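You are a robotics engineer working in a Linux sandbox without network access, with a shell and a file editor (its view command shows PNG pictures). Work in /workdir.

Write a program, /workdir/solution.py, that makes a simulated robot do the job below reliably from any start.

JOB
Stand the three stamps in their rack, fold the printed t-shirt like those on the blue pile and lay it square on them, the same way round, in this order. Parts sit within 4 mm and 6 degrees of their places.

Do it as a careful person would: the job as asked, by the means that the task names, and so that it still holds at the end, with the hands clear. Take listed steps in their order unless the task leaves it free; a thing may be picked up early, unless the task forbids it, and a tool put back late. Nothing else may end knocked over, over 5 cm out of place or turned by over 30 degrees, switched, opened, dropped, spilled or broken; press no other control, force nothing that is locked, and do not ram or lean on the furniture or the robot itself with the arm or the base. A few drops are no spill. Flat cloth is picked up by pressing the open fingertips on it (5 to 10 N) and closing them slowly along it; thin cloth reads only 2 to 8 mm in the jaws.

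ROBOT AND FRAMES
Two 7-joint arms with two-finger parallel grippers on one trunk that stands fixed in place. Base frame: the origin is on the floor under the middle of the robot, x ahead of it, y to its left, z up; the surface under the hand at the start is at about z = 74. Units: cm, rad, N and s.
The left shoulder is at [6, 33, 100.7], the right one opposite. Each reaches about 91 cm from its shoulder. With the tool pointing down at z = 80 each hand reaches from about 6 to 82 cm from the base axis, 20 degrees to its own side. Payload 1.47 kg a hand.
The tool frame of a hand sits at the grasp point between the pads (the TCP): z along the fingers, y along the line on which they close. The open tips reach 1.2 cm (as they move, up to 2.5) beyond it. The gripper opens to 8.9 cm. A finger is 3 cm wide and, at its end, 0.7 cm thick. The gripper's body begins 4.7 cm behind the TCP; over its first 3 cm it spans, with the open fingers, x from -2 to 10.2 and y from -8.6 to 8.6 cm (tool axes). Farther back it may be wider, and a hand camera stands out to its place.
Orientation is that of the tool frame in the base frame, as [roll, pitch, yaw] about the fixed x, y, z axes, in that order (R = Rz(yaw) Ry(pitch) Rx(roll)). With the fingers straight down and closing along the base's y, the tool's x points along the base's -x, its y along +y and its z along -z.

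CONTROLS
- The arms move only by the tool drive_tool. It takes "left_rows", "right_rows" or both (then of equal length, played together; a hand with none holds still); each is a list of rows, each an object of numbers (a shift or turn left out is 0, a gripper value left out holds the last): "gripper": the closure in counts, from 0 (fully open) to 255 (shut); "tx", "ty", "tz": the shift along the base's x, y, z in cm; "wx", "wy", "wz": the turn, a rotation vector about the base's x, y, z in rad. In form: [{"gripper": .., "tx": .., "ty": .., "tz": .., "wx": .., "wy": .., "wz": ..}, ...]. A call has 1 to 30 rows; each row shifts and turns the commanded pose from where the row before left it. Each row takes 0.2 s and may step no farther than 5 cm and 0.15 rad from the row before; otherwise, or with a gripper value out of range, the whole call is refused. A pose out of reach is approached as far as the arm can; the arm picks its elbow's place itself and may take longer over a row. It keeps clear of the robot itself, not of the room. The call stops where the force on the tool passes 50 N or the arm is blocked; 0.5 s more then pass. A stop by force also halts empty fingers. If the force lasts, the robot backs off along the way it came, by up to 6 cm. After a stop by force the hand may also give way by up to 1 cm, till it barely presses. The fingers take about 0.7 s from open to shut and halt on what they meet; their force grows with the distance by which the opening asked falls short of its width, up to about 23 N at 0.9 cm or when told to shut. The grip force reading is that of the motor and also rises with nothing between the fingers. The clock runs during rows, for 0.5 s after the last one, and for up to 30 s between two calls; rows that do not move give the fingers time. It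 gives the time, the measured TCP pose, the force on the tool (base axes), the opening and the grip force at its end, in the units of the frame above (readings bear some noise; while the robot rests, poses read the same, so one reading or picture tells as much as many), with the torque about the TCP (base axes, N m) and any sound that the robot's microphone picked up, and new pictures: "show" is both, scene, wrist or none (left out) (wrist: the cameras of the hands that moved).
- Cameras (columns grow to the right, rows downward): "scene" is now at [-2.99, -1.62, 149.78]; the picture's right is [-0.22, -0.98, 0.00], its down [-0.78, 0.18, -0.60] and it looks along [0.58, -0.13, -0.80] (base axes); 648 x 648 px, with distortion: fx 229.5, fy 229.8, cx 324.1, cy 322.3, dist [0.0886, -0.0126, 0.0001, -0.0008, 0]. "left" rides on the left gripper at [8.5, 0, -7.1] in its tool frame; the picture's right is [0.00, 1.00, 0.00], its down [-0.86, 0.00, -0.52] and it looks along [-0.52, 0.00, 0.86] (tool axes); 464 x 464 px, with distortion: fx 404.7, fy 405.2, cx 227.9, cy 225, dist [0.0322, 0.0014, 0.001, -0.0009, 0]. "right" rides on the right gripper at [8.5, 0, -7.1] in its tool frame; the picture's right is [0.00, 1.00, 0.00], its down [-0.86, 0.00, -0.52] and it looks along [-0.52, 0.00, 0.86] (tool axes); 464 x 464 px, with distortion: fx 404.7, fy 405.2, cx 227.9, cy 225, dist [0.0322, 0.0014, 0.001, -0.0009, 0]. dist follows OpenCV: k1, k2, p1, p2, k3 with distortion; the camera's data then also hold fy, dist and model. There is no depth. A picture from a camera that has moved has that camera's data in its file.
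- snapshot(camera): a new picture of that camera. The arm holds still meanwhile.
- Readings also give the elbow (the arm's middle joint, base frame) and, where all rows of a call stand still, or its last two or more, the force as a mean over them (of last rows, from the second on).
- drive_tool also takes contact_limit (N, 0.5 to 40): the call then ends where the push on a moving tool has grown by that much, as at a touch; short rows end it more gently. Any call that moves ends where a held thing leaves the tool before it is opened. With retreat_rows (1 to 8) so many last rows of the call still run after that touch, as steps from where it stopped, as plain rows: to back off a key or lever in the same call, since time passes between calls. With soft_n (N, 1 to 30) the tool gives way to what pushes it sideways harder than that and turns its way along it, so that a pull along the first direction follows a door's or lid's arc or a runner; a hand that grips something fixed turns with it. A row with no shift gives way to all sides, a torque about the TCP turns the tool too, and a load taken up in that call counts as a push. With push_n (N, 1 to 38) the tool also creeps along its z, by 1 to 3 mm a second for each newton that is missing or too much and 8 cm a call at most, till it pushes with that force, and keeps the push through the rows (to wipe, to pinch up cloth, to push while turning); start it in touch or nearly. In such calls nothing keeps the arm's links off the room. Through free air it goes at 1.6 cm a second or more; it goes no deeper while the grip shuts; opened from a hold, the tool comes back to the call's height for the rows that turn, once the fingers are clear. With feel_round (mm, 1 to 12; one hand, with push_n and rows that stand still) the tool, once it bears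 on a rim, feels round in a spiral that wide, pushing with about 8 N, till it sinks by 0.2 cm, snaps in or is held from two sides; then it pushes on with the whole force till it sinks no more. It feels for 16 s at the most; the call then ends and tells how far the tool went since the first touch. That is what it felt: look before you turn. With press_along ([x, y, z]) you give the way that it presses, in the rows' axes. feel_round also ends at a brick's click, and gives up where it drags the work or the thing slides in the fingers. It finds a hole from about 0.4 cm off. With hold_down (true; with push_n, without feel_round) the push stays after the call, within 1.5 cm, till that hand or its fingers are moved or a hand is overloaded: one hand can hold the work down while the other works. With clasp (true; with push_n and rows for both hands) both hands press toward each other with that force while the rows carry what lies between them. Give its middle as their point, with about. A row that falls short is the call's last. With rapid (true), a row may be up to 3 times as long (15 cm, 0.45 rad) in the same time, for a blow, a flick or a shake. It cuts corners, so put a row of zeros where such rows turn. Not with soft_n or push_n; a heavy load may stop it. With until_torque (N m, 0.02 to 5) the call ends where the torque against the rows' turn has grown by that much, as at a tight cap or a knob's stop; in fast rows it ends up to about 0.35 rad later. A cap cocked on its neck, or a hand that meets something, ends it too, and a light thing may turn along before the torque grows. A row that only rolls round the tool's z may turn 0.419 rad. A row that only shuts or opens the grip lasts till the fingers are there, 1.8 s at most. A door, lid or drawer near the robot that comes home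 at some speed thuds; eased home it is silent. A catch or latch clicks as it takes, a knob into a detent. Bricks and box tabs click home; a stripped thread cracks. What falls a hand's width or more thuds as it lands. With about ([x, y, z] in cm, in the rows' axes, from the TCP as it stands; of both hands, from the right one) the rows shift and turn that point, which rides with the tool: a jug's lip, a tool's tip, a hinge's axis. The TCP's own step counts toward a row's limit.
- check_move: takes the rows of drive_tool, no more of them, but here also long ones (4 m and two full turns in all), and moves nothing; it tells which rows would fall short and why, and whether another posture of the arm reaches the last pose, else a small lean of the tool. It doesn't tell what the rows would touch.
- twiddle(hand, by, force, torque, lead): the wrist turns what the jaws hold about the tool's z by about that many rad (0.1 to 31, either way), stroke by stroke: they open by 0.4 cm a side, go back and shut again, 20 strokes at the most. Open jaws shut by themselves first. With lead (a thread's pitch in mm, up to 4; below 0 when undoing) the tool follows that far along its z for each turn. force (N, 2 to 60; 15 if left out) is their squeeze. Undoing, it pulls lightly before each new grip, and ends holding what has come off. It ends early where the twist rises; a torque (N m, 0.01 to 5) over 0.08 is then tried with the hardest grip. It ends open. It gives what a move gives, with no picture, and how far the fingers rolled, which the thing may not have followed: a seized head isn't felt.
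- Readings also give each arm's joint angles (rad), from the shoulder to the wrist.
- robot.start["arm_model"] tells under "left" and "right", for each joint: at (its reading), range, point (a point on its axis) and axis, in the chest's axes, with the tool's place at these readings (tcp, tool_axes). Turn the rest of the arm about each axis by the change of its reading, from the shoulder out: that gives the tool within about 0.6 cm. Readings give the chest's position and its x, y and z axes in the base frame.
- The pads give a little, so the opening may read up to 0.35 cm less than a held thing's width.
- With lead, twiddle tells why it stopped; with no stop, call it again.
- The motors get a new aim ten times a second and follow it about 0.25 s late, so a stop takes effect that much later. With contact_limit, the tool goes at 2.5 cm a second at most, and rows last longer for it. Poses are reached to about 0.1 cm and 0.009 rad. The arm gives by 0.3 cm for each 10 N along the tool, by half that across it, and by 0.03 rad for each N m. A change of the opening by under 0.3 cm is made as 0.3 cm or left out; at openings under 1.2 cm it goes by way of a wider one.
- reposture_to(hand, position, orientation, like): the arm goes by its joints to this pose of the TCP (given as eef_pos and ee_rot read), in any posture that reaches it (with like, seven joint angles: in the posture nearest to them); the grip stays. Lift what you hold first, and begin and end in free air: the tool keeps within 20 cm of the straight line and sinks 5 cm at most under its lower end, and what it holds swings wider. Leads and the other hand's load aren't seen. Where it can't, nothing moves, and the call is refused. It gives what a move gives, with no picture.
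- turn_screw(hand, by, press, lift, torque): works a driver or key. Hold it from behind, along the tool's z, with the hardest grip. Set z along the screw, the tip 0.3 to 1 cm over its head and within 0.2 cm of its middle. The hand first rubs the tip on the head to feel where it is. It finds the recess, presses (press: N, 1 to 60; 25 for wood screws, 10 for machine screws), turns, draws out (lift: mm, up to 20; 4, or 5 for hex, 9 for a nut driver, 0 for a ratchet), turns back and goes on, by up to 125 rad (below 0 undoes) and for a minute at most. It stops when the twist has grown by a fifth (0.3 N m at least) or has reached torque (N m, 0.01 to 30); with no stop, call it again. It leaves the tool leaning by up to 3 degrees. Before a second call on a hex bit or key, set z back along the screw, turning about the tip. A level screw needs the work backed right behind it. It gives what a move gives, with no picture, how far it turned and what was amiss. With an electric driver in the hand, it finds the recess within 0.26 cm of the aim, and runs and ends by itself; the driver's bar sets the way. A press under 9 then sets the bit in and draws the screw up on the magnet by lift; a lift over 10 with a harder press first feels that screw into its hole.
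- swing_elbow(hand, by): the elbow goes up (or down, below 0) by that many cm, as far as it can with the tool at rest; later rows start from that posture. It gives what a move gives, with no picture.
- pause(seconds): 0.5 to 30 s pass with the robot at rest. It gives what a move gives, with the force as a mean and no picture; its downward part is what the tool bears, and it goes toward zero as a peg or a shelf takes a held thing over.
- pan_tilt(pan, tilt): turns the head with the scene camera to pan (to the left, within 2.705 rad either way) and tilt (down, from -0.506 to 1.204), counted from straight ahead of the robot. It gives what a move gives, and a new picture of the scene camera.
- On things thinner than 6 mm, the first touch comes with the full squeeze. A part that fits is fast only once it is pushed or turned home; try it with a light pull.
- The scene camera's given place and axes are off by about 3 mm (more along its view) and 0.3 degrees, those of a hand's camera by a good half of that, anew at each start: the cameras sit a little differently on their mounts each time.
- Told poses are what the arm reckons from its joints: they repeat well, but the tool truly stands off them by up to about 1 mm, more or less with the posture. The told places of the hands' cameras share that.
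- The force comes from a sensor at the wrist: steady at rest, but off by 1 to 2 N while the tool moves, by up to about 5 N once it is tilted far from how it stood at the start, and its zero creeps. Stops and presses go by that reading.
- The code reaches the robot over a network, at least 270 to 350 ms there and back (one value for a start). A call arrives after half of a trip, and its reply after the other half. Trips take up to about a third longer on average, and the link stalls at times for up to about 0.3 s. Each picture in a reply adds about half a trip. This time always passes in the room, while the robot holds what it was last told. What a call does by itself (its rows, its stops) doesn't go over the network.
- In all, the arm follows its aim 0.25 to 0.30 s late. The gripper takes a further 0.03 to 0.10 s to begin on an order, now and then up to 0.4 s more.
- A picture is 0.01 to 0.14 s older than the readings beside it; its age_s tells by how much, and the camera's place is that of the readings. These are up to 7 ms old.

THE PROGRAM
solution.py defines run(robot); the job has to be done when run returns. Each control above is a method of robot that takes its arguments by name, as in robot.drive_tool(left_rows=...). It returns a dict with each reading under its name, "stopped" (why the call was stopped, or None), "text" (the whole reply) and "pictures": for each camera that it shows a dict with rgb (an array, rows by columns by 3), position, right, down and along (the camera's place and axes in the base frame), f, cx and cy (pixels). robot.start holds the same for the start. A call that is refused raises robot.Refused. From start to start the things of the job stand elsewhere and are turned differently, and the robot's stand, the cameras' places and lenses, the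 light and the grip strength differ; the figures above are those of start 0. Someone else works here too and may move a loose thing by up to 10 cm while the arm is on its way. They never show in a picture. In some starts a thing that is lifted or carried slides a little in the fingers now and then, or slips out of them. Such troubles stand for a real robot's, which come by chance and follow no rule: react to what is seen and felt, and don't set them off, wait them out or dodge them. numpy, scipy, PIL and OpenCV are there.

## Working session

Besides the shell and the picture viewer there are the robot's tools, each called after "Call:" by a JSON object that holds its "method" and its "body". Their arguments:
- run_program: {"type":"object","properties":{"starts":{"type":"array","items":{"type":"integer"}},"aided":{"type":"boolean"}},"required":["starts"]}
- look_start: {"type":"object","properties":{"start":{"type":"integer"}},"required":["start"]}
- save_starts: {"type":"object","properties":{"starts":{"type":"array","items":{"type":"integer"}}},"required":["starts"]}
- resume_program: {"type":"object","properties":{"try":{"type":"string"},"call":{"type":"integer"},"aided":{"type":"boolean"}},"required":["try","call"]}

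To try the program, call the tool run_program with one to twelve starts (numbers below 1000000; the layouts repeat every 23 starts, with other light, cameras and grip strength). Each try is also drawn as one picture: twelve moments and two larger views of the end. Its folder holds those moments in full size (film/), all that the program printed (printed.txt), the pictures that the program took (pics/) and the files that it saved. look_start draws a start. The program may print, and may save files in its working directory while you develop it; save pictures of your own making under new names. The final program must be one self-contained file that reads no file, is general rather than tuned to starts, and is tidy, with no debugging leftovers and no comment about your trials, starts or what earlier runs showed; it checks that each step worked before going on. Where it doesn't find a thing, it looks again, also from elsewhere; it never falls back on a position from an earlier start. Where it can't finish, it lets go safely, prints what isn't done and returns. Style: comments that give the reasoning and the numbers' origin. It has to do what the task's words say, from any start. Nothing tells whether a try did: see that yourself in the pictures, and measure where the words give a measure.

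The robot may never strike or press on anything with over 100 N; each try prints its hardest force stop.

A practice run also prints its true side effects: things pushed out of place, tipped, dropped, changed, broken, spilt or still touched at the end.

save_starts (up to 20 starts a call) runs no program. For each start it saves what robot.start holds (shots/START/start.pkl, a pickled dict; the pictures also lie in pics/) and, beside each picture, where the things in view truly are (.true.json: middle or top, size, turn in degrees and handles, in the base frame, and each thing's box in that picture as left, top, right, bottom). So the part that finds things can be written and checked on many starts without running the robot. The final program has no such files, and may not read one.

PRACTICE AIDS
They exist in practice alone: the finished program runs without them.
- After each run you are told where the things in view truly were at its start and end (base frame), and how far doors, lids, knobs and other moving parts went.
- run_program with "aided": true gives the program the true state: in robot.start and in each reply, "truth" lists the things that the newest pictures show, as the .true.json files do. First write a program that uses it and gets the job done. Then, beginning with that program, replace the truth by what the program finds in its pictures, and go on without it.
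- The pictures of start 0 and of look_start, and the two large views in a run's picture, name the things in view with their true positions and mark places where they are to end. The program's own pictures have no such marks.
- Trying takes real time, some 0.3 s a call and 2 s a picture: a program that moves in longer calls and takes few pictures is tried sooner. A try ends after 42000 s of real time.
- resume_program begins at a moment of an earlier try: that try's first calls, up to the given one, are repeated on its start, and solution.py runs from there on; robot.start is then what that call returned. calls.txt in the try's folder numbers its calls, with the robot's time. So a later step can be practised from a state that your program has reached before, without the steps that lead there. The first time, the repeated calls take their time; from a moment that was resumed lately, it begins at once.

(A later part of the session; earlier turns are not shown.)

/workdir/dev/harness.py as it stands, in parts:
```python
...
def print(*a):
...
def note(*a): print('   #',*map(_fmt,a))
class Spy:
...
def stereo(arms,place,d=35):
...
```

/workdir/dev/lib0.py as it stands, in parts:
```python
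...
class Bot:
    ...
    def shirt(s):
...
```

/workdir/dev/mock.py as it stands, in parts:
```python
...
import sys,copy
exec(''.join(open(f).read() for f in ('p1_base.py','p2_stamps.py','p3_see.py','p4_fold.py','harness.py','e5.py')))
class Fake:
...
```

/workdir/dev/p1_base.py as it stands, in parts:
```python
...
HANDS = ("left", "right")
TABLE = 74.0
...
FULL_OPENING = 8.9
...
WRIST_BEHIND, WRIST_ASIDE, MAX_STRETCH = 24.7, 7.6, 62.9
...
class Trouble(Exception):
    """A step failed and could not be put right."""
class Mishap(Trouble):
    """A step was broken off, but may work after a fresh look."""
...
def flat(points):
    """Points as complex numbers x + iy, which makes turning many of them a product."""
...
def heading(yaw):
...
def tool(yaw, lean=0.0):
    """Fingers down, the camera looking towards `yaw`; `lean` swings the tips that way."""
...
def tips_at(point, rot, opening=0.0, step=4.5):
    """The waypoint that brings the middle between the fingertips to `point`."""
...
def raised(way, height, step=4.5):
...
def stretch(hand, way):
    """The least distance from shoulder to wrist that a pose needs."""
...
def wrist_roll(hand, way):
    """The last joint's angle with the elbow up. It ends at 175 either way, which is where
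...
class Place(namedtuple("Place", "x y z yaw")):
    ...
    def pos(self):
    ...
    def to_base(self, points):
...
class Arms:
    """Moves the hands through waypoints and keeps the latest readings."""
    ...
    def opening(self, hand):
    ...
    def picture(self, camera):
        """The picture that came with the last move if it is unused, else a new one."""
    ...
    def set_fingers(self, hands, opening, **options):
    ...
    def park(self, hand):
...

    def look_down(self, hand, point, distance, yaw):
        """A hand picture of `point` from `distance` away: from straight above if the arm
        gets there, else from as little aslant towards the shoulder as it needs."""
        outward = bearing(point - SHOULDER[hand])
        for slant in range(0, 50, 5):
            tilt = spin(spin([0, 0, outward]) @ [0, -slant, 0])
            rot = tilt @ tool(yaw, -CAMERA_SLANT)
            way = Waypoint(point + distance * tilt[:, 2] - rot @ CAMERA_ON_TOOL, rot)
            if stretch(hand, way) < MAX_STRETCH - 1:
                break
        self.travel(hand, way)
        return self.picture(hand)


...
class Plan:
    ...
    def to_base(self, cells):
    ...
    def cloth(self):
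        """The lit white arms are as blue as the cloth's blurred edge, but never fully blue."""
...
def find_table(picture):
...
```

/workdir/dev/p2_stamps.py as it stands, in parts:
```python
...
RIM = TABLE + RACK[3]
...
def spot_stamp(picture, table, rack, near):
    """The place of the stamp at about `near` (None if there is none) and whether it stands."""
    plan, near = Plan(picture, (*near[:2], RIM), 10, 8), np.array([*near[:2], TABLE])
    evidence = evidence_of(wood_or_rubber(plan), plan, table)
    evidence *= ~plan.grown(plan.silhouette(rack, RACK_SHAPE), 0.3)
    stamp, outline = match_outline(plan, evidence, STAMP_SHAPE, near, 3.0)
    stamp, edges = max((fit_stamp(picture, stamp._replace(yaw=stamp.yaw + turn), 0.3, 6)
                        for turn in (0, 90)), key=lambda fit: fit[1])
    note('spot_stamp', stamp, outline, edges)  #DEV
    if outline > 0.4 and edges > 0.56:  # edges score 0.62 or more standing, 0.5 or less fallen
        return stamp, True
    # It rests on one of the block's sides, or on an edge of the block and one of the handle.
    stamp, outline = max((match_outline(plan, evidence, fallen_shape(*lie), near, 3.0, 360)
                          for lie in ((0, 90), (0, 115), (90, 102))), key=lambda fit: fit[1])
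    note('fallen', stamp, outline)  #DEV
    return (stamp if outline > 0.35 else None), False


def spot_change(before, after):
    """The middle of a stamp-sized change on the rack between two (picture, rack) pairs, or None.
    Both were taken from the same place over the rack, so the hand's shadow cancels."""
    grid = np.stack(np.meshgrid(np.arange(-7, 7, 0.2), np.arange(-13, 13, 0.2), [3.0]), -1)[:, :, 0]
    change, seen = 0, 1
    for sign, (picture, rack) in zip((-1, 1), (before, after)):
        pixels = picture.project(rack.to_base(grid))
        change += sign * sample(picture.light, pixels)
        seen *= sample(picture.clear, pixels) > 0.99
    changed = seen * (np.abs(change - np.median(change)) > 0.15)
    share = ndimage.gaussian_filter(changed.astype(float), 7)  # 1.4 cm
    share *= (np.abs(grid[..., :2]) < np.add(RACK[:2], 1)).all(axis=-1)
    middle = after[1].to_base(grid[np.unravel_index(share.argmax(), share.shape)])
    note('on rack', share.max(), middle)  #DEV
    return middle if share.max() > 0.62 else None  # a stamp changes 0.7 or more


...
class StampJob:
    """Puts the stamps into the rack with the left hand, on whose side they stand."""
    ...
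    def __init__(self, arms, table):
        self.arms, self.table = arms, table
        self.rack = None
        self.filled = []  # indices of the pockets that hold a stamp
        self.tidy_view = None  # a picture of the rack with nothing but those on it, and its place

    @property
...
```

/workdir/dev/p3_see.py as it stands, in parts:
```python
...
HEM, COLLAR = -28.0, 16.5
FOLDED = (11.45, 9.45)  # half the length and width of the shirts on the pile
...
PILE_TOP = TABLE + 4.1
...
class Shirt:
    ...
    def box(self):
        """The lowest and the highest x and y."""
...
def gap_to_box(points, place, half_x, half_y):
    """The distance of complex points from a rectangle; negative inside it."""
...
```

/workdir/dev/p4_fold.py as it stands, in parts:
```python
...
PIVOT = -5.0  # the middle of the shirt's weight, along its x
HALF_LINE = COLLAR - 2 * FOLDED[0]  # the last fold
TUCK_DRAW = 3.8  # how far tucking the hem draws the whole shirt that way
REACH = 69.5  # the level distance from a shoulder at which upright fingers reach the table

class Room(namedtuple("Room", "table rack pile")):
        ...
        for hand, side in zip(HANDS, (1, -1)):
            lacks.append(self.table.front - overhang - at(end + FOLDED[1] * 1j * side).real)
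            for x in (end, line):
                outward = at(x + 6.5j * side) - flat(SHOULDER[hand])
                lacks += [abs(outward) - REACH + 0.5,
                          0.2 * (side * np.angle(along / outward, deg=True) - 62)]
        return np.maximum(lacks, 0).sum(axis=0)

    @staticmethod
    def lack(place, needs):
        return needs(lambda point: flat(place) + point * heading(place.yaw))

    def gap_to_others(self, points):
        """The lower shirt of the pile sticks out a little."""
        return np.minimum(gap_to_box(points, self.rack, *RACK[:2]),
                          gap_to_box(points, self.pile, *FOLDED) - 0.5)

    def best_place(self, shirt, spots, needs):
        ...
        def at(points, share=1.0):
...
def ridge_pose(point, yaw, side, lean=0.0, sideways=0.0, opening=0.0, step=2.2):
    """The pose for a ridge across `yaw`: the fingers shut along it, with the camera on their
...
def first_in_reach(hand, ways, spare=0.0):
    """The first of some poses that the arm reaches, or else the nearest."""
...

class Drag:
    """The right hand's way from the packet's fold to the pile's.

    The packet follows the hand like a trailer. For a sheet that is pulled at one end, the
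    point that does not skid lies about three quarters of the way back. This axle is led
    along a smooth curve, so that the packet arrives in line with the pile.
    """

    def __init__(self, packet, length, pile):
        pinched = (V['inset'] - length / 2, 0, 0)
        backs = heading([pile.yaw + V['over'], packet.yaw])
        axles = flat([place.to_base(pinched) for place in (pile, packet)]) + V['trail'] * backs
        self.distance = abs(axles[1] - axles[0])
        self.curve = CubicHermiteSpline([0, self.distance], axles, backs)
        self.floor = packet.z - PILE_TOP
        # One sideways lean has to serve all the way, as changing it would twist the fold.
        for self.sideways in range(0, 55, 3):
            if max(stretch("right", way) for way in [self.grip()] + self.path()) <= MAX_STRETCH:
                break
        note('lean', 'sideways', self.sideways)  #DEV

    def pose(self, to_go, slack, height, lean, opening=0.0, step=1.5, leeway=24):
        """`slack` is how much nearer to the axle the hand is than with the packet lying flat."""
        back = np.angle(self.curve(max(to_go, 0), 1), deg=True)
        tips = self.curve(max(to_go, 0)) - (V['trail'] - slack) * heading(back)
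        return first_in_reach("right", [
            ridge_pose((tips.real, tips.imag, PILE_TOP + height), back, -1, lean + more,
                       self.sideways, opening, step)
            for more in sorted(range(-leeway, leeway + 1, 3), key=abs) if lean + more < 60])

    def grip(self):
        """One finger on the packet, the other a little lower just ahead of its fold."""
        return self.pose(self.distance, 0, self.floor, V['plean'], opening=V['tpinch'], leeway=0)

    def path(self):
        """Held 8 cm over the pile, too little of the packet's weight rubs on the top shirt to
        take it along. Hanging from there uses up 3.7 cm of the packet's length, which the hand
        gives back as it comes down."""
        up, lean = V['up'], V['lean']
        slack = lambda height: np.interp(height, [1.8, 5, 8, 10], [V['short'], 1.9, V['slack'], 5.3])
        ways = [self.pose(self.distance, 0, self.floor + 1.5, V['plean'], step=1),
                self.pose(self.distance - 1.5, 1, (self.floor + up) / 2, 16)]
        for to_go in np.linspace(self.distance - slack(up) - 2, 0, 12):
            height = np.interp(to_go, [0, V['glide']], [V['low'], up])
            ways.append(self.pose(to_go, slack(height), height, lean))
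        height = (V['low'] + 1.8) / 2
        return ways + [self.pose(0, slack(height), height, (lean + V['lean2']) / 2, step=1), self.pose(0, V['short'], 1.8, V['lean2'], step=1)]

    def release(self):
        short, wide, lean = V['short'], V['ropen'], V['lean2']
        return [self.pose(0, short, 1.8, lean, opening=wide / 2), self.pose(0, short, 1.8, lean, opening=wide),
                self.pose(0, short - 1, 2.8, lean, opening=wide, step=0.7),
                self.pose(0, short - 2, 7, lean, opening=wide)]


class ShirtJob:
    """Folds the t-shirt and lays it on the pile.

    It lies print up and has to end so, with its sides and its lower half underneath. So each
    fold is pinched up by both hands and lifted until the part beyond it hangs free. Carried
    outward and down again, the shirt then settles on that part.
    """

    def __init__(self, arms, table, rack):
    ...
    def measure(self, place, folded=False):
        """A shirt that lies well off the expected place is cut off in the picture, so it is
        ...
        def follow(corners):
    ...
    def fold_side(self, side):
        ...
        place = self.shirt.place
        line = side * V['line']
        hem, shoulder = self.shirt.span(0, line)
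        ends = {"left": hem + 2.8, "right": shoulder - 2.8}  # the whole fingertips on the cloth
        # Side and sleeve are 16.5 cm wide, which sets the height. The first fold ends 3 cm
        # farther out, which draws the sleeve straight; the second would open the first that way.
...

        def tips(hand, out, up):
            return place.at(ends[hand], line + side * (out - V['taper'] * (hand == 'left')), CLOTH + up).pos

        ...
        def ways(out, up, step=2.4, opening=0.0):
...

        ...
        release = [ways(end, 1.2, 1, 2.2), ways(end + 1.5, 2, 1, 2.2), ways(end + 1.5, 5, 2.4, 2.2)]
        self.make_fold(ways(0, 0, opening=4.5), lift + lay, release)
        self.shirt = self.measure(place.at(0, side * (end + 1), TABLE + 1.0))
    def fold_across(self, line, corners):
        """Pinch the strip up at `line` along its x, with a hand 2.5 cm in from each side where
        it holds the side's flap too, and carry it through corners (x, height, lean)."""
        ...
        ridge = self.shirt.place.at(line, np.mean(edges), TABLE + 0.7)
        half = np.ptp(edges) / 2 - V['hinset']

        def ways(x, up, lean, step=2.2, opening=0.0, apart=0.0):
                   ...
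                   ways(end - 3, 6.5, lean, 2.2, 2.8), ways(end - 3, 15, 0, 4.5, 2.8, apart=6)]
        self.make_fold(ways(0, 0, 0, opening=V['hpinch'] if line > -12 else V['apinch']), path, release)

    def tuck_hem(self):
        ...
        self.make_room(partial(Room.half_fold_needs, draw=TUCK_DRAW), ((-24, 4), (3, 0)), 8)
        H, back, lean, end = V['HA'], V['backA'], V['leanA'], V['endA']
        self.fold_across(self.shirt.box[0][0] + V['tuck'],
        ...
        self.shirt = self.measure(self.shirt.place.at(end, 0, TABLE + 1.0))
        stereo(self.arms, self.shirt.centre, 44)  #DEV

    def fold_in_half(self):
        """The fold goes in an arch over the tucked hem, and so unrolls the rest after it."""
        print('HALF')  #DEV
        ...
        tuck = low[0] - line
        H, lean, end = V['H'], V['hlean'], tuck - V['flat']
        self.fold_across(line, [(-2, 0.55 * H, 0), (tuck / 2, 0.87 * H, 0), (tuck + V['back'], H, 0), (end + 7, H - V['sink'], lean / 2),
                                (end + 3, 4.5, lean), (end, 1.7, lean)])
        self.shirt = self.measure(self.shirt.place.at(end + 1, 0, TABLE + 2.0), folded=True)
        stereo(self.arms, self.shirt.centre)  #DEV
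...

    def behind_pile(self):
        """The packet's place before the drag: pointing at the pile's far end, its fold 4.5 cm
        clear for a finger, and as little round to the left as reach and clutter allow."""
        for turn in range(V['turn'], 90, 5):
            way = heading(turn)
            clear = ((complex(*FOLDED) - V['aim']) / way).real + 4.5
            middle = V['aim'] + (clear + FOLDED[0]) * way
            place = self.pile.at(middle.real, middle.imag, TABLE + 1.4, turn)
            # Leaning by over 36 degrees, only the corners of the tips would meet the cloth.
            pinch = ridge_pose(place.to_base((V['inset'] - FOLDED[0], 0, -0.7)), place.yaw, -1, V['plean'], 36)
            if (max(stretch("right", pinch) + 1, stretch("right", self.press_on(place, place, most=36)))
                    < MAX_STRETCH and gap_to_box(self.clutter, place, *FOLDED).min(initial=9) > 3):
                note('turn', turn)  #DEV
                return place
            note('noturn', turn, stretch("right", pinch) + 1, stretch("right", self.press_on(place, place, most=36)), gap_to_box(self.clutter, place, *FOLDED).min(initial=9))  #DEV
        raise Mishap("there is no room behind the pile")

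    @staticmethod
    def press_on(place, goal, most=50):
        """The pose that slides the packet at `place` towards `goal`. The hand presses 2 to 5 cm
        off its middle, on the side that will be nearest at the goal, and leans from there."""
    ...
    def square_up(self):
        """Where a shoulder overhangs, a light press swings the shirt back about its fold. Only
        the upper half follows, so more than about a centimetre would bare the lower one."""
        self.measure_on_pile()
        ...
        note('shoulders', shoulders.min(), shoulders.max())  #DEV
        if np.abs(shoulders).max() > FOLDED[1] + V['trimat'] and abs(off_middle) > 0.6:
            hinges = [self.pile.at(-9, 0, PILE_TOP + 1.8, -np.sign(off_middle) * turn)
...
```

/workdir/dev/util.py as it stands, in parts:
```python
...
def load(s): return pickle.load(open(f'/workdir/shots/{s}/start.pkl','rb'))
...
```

View /workdir/dev/a.png

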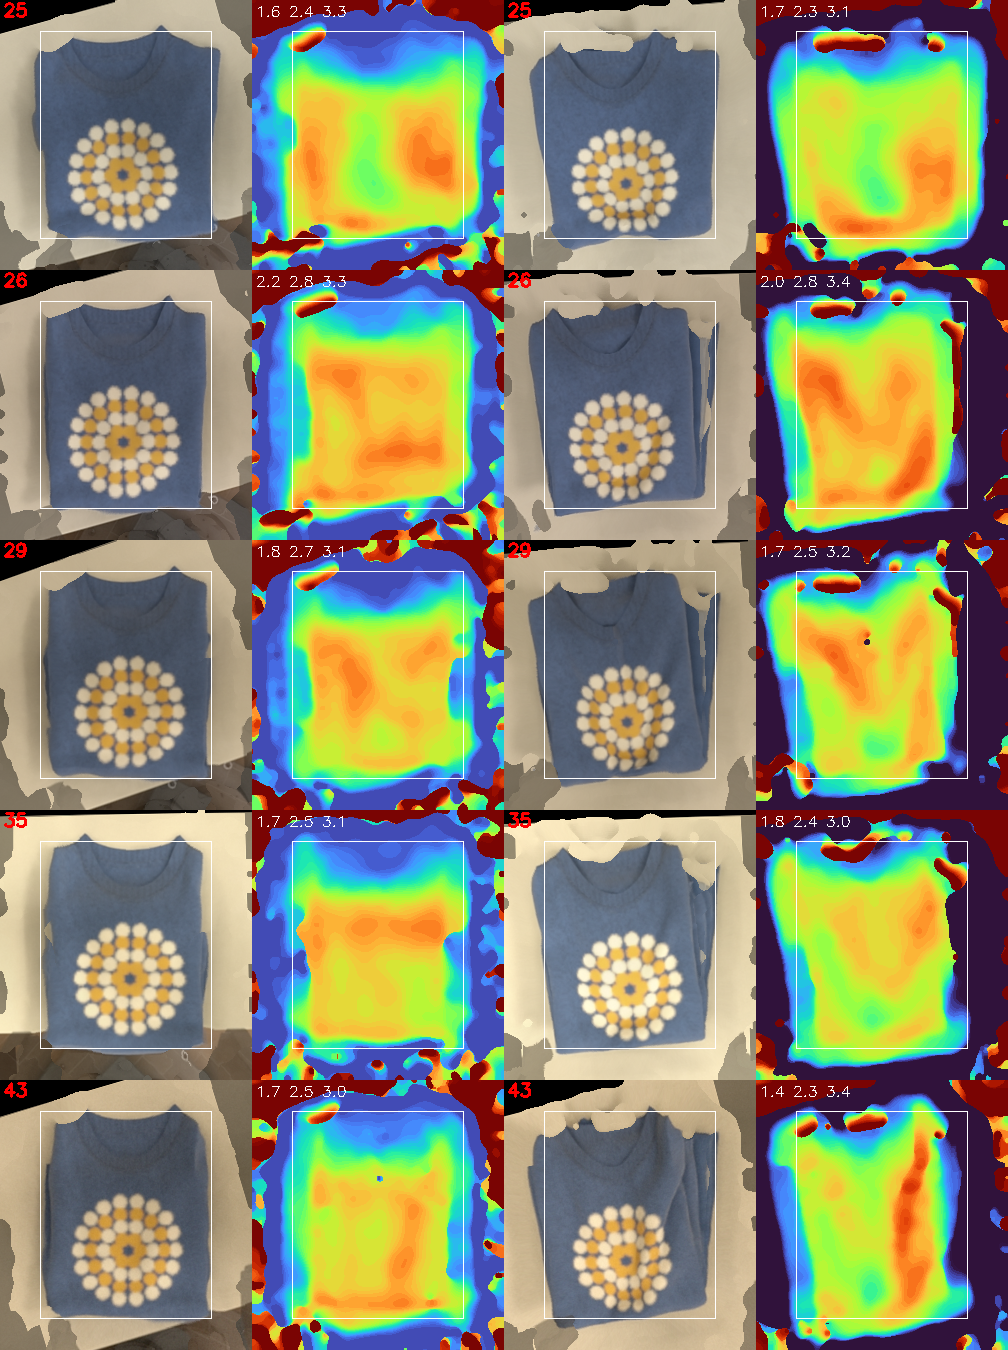

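```bash
cd /workdir/dev; cat ev.py | head -30; cd ../runs; for d in $(ls -d 020_start*); do echo "$d $(grep -h '# slid\|# down\|# strange\|# fallen\|# seize' $d/log.txt | sed 's/\[.*\]//; s/# slid/s/; s/# down/d/; s/# strange//; s/\.0$//' | tr -d '\n' | tr -s ' ') picks $(grep -c '# pick' $d/log.txt)"; done; tail -5 020_start25/printed.txt
```

```text
# one line of events per start
import sys,re,glob
for R in sorted(glob.glob(f'/workdir/runs/{sys.argv[1]}_start*'),key=lambda r:int(r.split('start')[1])):
    out=[]; n=0; hs=[]
    for l in open(R+'/log.txt'):
        if l.startswith('SHIRT'): break
        m=re.match(r'@(\d+)',l)
        if m:
            n=m.group(1)
            if 'left the tool' in l: out.append('LEFT')
            elif 'stopped' in l and 'as much as' not in l or 'short' in l: out.append(f'STOP@{n}')
            continue
        w=l.split()
        if l.startswith('   #'):
            if w[1]=='handle':
                hs.append(w[2][1:])
                if len(hs)==3: out.append(f'|@{n} h'+''.join(hs)); hs=[]
            elif w[1]=='spot_stamp': out.append(f'sp({w[-2]},{w[-1]})')
            elif w[1]=='fallen': out.append(f'fall({w[-1]})@{n}')
            elif w[1]=='on': out.append(f'onrack({w[3]})')
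            elif w[1]=='down': out.append(f'dn({w[2]})')
            elif w[1] in('pick','pocket') and float(w[-1])<0.5: out.append(f'{w[1]}({w[-1]})')
            elif w[1]=='slid' and abs(float(w[2]))>1: out.append(f'slid({w[2]})')
            elif w[1]=='seize': out.append(f'seize({w[2]})')
        else: out.append(l.strip()[:40])
    print(R.split('start')[1]+':',' '.join(out)[:int(sys.argv[2]) if len(sys.argv)>2 else 2000])
020_start25  s -35 s 0 s 0 d -0.02 s 0 s 0 d -0.03 s 0 s 0 d 0.01 13 1.25 0 0 0 0 0 0 0 0 picks 4
020_start26  s 0 s 0 d 0.03 s 0 s 0 d 0.0 s 0 s 0 d -0.02 14 0 0 0 0 0 0 0 0 0 picks 3
020_start27  s 0 s 0 d -0.03 s 0 s 0 d -0.01 s 0 s 0 d -0.0 11 0 0 0 0 0 0 0 0 picks 3
020_start29  s 0 s 0 d 0.01 s 0 s -1 d -0.03 s 0 s 0 d 0.02 11.25 0 0 0 0 0 0 0 1.5 0 picks 4
020_start30  s 0 s 0 d 0.01 s 0 # seize 4.75 s -16 s 0 s 0 d -0.01 s 1 s 0 d -0.01 13.5 0 0 0 0 0 0 2.25 picks 5
020_start34  s 0 s 0 d 0.03 s 0 s -1 d -0.02 s 0 s 0 d -0.01 13.75 0.25 3 0 0 0 0 0 0.5 10.25 picks 3
020_start35  s 0 s -14 d 0.04 s 0 s 0 d -0.02 s 0 s 1 d 0.05 9.25 0 0 0 0 0 0 0 0 2.25 0 picks 5
020_start36  s 0 s 0 d 0.04 s 0 s 0 d 0.03 s 0 s 0 d 0.0 12.5 0 0 0 0 0 0 2.75 picks 4
020_start37  s 0 s 0 d -0.01 s 0 s 0 d 0.02 s 0 s 0 d 0.03 9.75 0 0 0 0 0 0 0 0 7.5 picks 4
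020_start40  s 0 s 0 d 0.01 s 0 s 0 d 0.01 s 0 s 0 d 0.02 11 0 0 0 0 0 0 0 0 0 picks 4
020_start43  s -1 s 0 d 0.0 s 0 s 0 d 0.03 s 0 s 0 d 0.02 11.25 0 0 0 0 0 0 0 0 picks 3
020_start45  s 0 s 0 d -0.01 s 0 s 0 d 0.0 s 0 s 0 d -0.01 11.75 0 0 0 0 0 0 0 picks 3
```

```bash
cd /workdir/dev; cp p4_fold.py p4_v020.py; cp e5.py e5_v020.py; python - <<'E'
s=open('p4_fold.py').read()
def between(a,b,new):
    global s
    i=s.index(a); j=s.index(b,i); s=s[:i]+new+s[j:]
def rep(a,b):
    global s
    assert s.count(a)==1,(a,s.count(a)); s=s.replace(a,b)

between('class Drag:','class ShirtJob:','''class Drag:
    """The right hand's way from the packet's fold to the pile's.

    The packet follows the hand like a trailer. For a sheet that is pulled at one end, the
    point that does not skid lies about three quarters of the way back. This axle is led
    along a smooth curve, so that the packet arrives in line with the pile.
    """

    INSET = 1.3  # of the pinch from the fold, which puts one open finger just ahead of that
    TRAIL = 1.5 * FOLDED[0] - INSET  # from the pinch to the axle

    def __init__(self, packet, length, pile):
        pinches = [place.to_base((self.INSET - length / 2, 0, 0)) for place in (pile, packet)]
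        backs = heading([pile.yaw, packet.yaw])
        axles = flat(pinches) + self.TRAIL * backs
        self.distance = abs(axles[1] - axles[0])
        self.curve = CubicHermiteSpline([0, self.distance], axles, backs)
        self.floor = packet.z - PILE_TOP
        # One sideways lean has to serve all the way, as changing it would twist the fold.
        for self.sideways in range(0, 55, 3):
            if max(stretch("right", way) for way in [self.grip()] + self.path()) <= MAX_STRETCH:
                break
        note('lean', 'sideways', self.sideways)  #DEV

    def pose(self, to_go, slack, height, lean, opening=0.0, step=1.5, leeway=24):
        """`slack` is how much nearer to the axle the hand is than with the packet lying flat.
        Reach may change the lean, but from 60 degrees on the hand's body gets near the table."""
        back = np.angle(self.curve(max(to_go, 0), 1), deg=True)
        tips = self.curve(max(to_go, 0)) - (self.TRAIL - slack) * heading(back)
        return first_in_reach("right", [
            ridge_pose((tips.real, tips.imag, PILE_TOP + height), back, -1, lean + more,
                       self.sideways, opening, step)
            for more in sorted(range(-leeway, leeway + 1, 3), key=abs) if lean + more < 60])

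    def grip(self):
        """One finger on the packet, the other a little lower just ahead of its fold."""
        return self.pose(self.distance, 0, self.floor, lean=8, opening=5.5, leeway=0)

    def path(self):
        """Held 7.5 cm over the pile, too little of the packet's weight rubs on the top shirt to
        take it along. Hanging from there uses up 3.4 cm of the packet's length, which the hand
        gives back as it comes down. The fingers lean in line with the hanging cloth, as a kink
        at their tips would spread into creases."""
        lift = [self.pose(self.distance, 0, self.floor + 1.5, lean=8, step=1),
                self.pose(self.distance - 1.5, 1, (self.floor + 7.5) / 2, lean=16)]
        pull = [self.pose(to_go, 3.4, 7.5, lean=50)
                for to_go in np.linspace(self.distance - 5.5, 0, 12)]
        lower = [self.pose(0, 1.8, 4.6, lean=42, step=1), self.pose(0, 0.8, 1.8, lean=35, step=1)]
        return lift + pull + lower

    def release(self):
        """Open just enough for the fold, and draw the fingers off it forward."""
        return [self.pose(0, 0.8, 1.8, lean=35, opening=1.8),
                self.pose(0, 0.8, 1.8, lean=35, opening=3.5),
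                self.pose(0, -0.2, 2.8, lean=35, opening=3.5, step=0.7),
                self.pose(0, -1.2, 7, lean=35, opening=3.5)]


''')
rep("line = side * V['line']","line = side * SIDE_LINE")
rep("HALF_LINE = COLLAR","SIDE_LINE = FOLDED[1] - 0.8  # the side folds, which spread a little as they are handled\nHALF_LINE = COLLAR")
between("        # Side and sleeve are 16.5 cm wide","\n        def tips",'''        # Side and sleeve are 16.5 cm wide, which sets the height. The first fold is lifted
        # higher and laid farther out, which draws its sleeve straight. The second one would
        # lift and open the first that way, so it goes up right over it.
        inward, top, end = (-12.5, 17.5, 4.5) if first else (-15.2, 16, 0.5)
''')
rep("line + side * (out - V['taper'] * (hand == 'left'))","line + side * out")
rep("with a hand 2.5 cm in from each side where","with a hand 2.2 cm in from each side where")
rep("V['hinset']","2.2")
rep("ways(0, 0, 0, opening=V['hpinch'] if line > -12 else V['apinch'])","ways(0, 0, 0, opening=PINCH)")
rep("ways(0, 0, opening=4.5)","ways(0, 0, opening=PINCH)")
rep("REACH = 69.5","PINCH = 4.5  # an opening that gathers a ridge as high as the pads\nREACH = 69.5")
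between("        H, back, lean, end = V['HA']","        stereo(self.arms, self.shirt.centre, 44)",'''        self.fold_across(self.shirt.box[0][0] + 9,
                         [(3.2, 6, 20), (8, 10, 40), (4, 7.5, 40), (0.5, 3.5, 40), (-2, 1.7, 40)])
        self.shirt = self.measure(self.shirt.place.at(-TUCK_DRAW, 0, TABLE + 1.0))
''')
rep('''        """The fold goes in an arch over the tucked hem, and so unrolls the rest after it."""''','''        """The fold goes in an arch over the tucked hem, and so unrolls the rest after it. The
        arch is as high as the 13 cm of cloth between the two, which keeps that taut."""''')
between("        H, lean, end = V['H']","        self.shirt = self.measure(self.shirt.place.at(end + 1",'''        end = tuck - 11.5
        self.fold_across(line, [(-2, 7.4, 0), (tuck / 2, 11.7, 0), (tuck + 3, 13.5, 0),
                                (end + 7, 10.5, 10), (end + 3, 4.5, 20), (end, 1.7, 20)])
''')
between("    def behind_pile(self):","    @staticmethod\n    def press_on",'''    def behind_pile(self):
        """The packet's place before the drag: pointing at the pile's collar, its fold 4.5 cm
        clear for a finger, and as little round to the left as reach and clutter allow."""
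        collar = FOLDED[0] - 1.5
        for turn in range(20, 90, 5):
            way = heading(turn)
            clear = ((complex(*FOLDED) - collar) / way).real + 4.5
            middle = collar + (clear + FOLDED[0]) * way
            place = self.pile.at(middle.real, middle.imag, TABLE + 1.4, turn)
            # Leaning by over 36 degrees, only the corners of the tips would meet the cloth.
            pinch = ridge_pose(place.to_base((Drag.INSET - FOLDED[0], 0, -0.7)), place.yaw, -1,
                               lean=8, sideways=36)
            press = self.press_on(place, place, most=36)
            if (max(stretch("right", pinch) + 1, stretch("right", press)) < MAX_STRETCH
                    and gap_to_box(self.clutter, place, *FOLDED).min(initial=np.inf) > 3):
                note('turn', turn)  #DEV
                return place
        raise Mishap("there is no room behind the pile")

''')
rep("FOLDED[1] + V['trimat']","FOLDED[1] + 2")
rep("""Where a shoulder overhangs, a light press swings the shirt back about its fold. Only
        the upper half follows, so more than about a centimetre would bare the lower one.""","""Where a shoulder overhangs by nearly as much as it may, a light press swings the shirt
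        back about its fold. Only the upper half follows, so more than about a centimetre would
        bare the lower one.""")
assert 'V[' not in ''.join(l for l in s.split('\n') if '#DEV' not in l)
open('p4_fold.py','w').write(s)

b=open('p1_base.py').read()
b=b.replace('''    def look_down(self, hand, point, distance, yaw):''','''    def withdraw(self):
        """Lower whatever is still held until it touches, let go of it, and park the hands."""
        holding = [hand for hand in HANDS
                   if self.reading[hand + "_gripper_force"] > 5 and self.opening(hand) > 0.15]
        if holding:
            down = max(self.pose(hand).pos[2] for hand in holding) - TABLE
            self.follow({hand: [raised(self.pose(hand), -down, step=0.5)] for hand in holding},
                        contact_limit=4)
            self.set_fingers(holding, min(max(map(self.opening, holding)) + 2, FULL_OPENING))
        for hand in HANDS:
            self.park(hand)

    def look_down(self, hand, point, distance, yaw):''')
open('p1_base.py','w').write(b)
open('p5_run.py','w').write('''

# ----------------------------------------------------------------------------- the job

def survey_table(arms):
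    """Turn the head so that it has the whole table in view, and find the table's edges."""
    for hand in HANDS:
        arms.park(hand)
    for pan, tilt in ((-0.15, 0.93), (-0.35, 1.05), (0.05, 0.8)):
        arms.reading = arms.robot.pan_tilt(pan=pan, tilt=tilt)
        table = find_table(arms.picture("scene"))
        if table is not None:
            return table
    raise Trouble("the table was not found")


def run(robot):
    arms = Arms(robot)
    to_do = ["standing the stamps in their rack", "laying the folded t-shirt neatly on the pile"]
    try:
        table = survey_table(arms)
        stamps = StampJob(arms, table)
        stamps.run()
        print("The three stamps stand in their rack.")
        print('SHIRT')  #DEV
        del to_do[0]
        ShirtJob(arms, table, stamps.rack).run()
    except (Trouble, robot.Refused) as trouble:
        print(f"Not done: {' and '.join(to_do)}, because {trouble}.")
    finally:
        try:
            arms.withdraw()
        except (Trouble, robot.Refused) as trouble:
            print(f"The hands are not parked, because {trouble}.")
''')
open('e8.py','w').write('''
V={}
_run=run
def set_variant(s): pass
def run(robot):
    try: _run(Spy(robot))
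    except Exception:
        import traceback; print(traceback.format_exc())
''')
open('build.sh','w').write('''cd /workdir/dev
if [ "$1" = final ]; then cat p1_base.py p2_stamps.py p3_see.py p4_fold.py p5_run.py | grep -v "#DEV" > ../solution.py
else cat p1_base.py p2_stamps.py p3_see.py p4_fold.py p5_run.py harness.py e8.py > ../solution.py; fi
''')
E
sed -i "s/'p4_fold.py','harness.py','e5.py'/'p4_fold.py','p5_run.py','harness.py','e8.py'/" mock.py
sh build.sh final; cd ..; wc -l solution.py; awk 'length>100{print FILENAME":"FNR": "$0}' solution.py; python -m pyflakes solution.py 2>&1 | head; python -m pycodestyle --max-line-length=100 solution.py 2>&1 | head -3; grep -n "note(\|dev_\|stereo\|show_truth\|V\[" solution.py
python - <<'E'
import pickle
L=pickle.load(open('/workdir/runs/020_start25/log.pkl','rb'))
print(sorted({(round(l[3][h+'_gripper_width'],1),round(l[3][h+'_gripper_force'])) for l in L if l[3] for h in('left','right')}))
E
```

```text
1664 solution.py
solution.py:814:         grip = min((tips_at((*spot[:2], RIM + 0.3 + abs(lean) / 50), tool(self.rack.yaw + turn, lean))
solution.py:882:             arms.move(self.HAND, *self.way_in(held.pose_for(pocket), pocket, corner), contact_limit=6, show="wrist")
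python3.13: No module named pyflakes
python3.13: No module named pycodestyle
[(2.2, 0), (2.7, 0), (2.8, 0), (2.8, 26), (2.8, 27), (2.8, 28), (4.5, 0), (4.6, 0), (5.5, 0), (6.0, 0), (7.9, 0), (8.0, 0), (8.9, 0)]
```

```bash
cd /workdir/dev; python - <<'E'
s=open('p2_stamps.py').read()
def rep(a,b):
    global s
    assert s.count(a)==1,(a,s.count(a)); s=s.replace(a,b)
rep('''        grip = min((tips_at((*spot[:2], RIM + 0.3 + abs(lean) / 50), tool(self.rack.yaw + turn, lean))
                    for turn, lean in product((-90, 90), (0, -15, 15, -30))),
                   key=lambda way: (max(stretch(self.HAND, way), MAX_STRETCH),
                                    abs(wrist_roll(self.HAND, way)) > 90))._replace(opening=None)
''','''        grips = [tips_at((*spot[:2], RIM + 0.3 + abs(lean) / 50), tool(self.rack.yaw + turn, lean))
                 for turn, lean in product((-90, 90), (0, -15, 15, -30))]
        grip = min(grips, key=lambda way: (max(stretch(self.HAND, way), MAX_STRETCH),
                                           abs(wrist_roll(self.HAND, way)) > 90))
        grip = grip._replace(opening=None)
''')
rep('''pocket, corner), contact_limit=6, show="wrist")''','''pocket, corner),
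                      contact_limit=6, show="wrist")''')
rep("  # edges score 0.62 or more standing, 0.5 or less fallen","  # a fallen stamp shares half of those edges at most")
rep("  # a stamp changes 0.7 or more","  # a stamp fills 0.7 of that blur")
rep('''        self.tidy_view = None  # a picture of the rack with nothing but those on it, and its place
''','''        # A picture of the rack with only seated stamps on it, the rack's place and their number.
        self.tidy_view = None
''')
open('p2_stamps.py','w').write(s)
E
ls ../runs/020_start25/film ../runs/020_start25; cat ../runs/020_start25/printed.txt | head; cat t11.py | head -30; cat util.py; timeout 500 python mock.py 11 0 2>&1 | grep -v "STEREO\|noturn" | cut -c1-150 | tail -22
```

```text
../runs/020_start25:
calls.txt
film
film.png
log.pkl
log.txt
pics
printed.txt
solution.py

../runs/020_start25/film:
00_0s.png
01_26s.png
02_61s.png
03_79s.png
04_110s.png
05_154s.png
06_217s.png
07_280s.png
08_353s.png
09_399s.png
10_459s.png
11_517s.png
from util import *
import sys,re
exec(''.join(open(f).read() for f in ('p1_base.py','p2_stamps.py','harness.py')))
def getpic(run,n,cam='left'):
    R,L=runpics(run); tc=Picture(loadpic(R+f'/pics/000_{cam}.png')).table_colour()
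    for m,c,f,st,tr in L:
        if m==n and c==cam:
            d=loadpic(f); P=Picture(d,tc); P.rgb=d['rgb']; P.truth=tr; P.st=st
            if cam!='scene':
                P.pose=Waypoint(np.array(st[cam+'_eef_pos']),Rotation.from_euler('xyz',st[cam+'_ee_rot']).as_matrix()); P.hide_fingers(P.pose,st[cam+'_gripper_width'])
            return P
def racks(run):
    t=open(f'/workdir/runs/{run}/log.txt').read()
    return {int(n):Place(*eval(p)) for n,p in re.findall(r'@(\d+) [^\n]*\n   # rack (\[.*\])',t)}
if __name__=='__main__':
    ims=[]
    for s,n in ((2,102),(3,101),(6,84),(12,63),(18,59),(18,92),(20,58),(19,160),(7,47),(4,45),(13,45),(5,78)):
        run=f'013_start{s}'; P=getpic(run,n); rack=racks(run)[n]
        plan=Plan(P,(*rack[:2],RIM+1),12.5,10); light=plan.of(P.light); near=plan.silhouette(rack,RACK_SHAPE)
        ref=np.percentile(light[near],80)
        rgb=np.stack([plan.of(P.rgb[...,i].astype(float)) for i in range(3)],-1).astype(np.uint8)
        f=lambda a,lo,hi: cv2.applyColorMap((np.clip((a-lo)/(hi-lo),0,1)*255).astype(np.uint8),cv2.COLORMAP_JET)[...,::-1]
        ims+=[rgb,f(light-ref,-1.2,0.4),f(plan.of(P.blueness),-.6,.2)]
    save('a.png',grid(ims,6))
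import numpy as np, cv2, pickle, json, glob
def load(s): return pickle.load(open(f'/workdir/shots/{s}/start.pkl','rb'))
def truth(s):
    T={}
    out=[]
    for c in ['scene','left','right']:
        for t in json.load(open(f'/workdir/shots/{s}/pics/000_{c}.true.json'))['things']:
            k=(t['name'],tuple(t['centre']))
            if k not in T: T[k]=t
    return list(T.values())
def loadpic(path):
    p=json.load(open(path.replace('.png','.json')))
    p={k:(np.array(v) if isinstance(v,list) else v) for k,v in p.items()}
    p['rgb']=cv2.imread(path)[:,:,::-1].copy()
    return p
def project(p,P):
    P=np.asarray(P,float)-p['position']
    z=P@p['along']; x=P@p['right']/z; y=P@p['down']/z
    k1,k2,p1,p2,k3=p['dist']; r2=x*x+y*y
    g=1+k1*r2+k2*r2*r2+k3*r2**3
    xd=x*g+2*p1*x*y+p2*(r2+2*x*x); yd=y*g+p1*(r2+2*y*y)+2*p2*x*y
    uv=np.stack([p['f']*xd+p['cx'],p['fy']*yd+p['cy']],-1)
    uv[(z<=0)|(r2>4)]=-1000
    return uv
def ortho(p,x0,x1,y0,y1,z,s):
    xs=x1-(np.arange(int((x1-x0)*s))+.5)/s; ys=y1-(np.arange(int((y1-y0)*s))+.5)/s
    X,Y=np.meshgrid(xs,ys,indexing='ij')
    uv=project(p,np.stack([X,Y,np.full_like(X,z)],-1)).astype(np.float32)
    return cv2.remap(p['rgb'],uv[...,0],uv[...,1],cv2.INTER_CUBIC)
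def save(n,im): cv2.imwrite(n,np.ascontiguousarray(im[:,:,::-1]) if im.ndim==3 else im)
def grid(ims,n):
    ims=list(ims)
    while len(ims)%n: ims.append(np.zeros_like(ims[0]))
    return np.vstack([np.hstack(ims[i:i+n]) for i in range(0,len(ims),n)])
def runpics(run):
    """[(call no, camera, pic dict, state, truth)]"""
    R=glob.glob(f'/workdir/runs/{run}')[0]
    log=pickle.load(open(R+'/log.pkl','rb')); out=[]
    fs={c:[f for f in sorted(glob.glob(R+f'/pics/*_{c}.png')) if '/000_' not in f] for c in ('left','right','scene')}
    for n,c,pos,st,tr in log: out.append((n,c,fs[c].pop(0),st,tr))
    return R,out
   # turn 65.0
   # lean slide 30.0
   # beside [20.95, 23.39, -1.5] 65.0
   # lean sideways 36.0
   # shoulders -9.0 8.83
The t-shirt lies on the pile, with its edges up to 0.9 cm and its size 0.4 cm beyond the pile's, turned by 0 degrees.
start 0
   # move [-1.0, -4.0, -55.0] [3.36, 0.0, 0.0, 0.0, 0.38, 0.0, 0.0, 0.0]
   # goal [61.57, -28.1, 74.4, -55.0] 34.49 0.0
rows 17 aside 32 back -4
STRIP
   # move [9.0, 12.0, 35.0] [0.0, 0.0, 0.0, 0.0, 0.0, 0.0, 0.0, 0.0]
   # goal [69.12, -16.0, 75.0, -20.0] 13.28 0.0
rows 17 aside 18 back 20
HALF
PACKET
   # turn 20.0
   # lean slide 14.0
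   # beside [29.99, 7.2, -1.5] 20.0
   # lean sideways 0.0
   # shoulders -9.0 8.83
The t-shirt lies on the pile, with its edges up to 0.9 cm and its size 0.4 cm beyond the pile's, turned by 0 degrees.
```

```bash
cd /workdir/dev; sh build.sh; python -c "import ast;ast.parse(open('../solution.py').read())"
```

```text
(no output)
```

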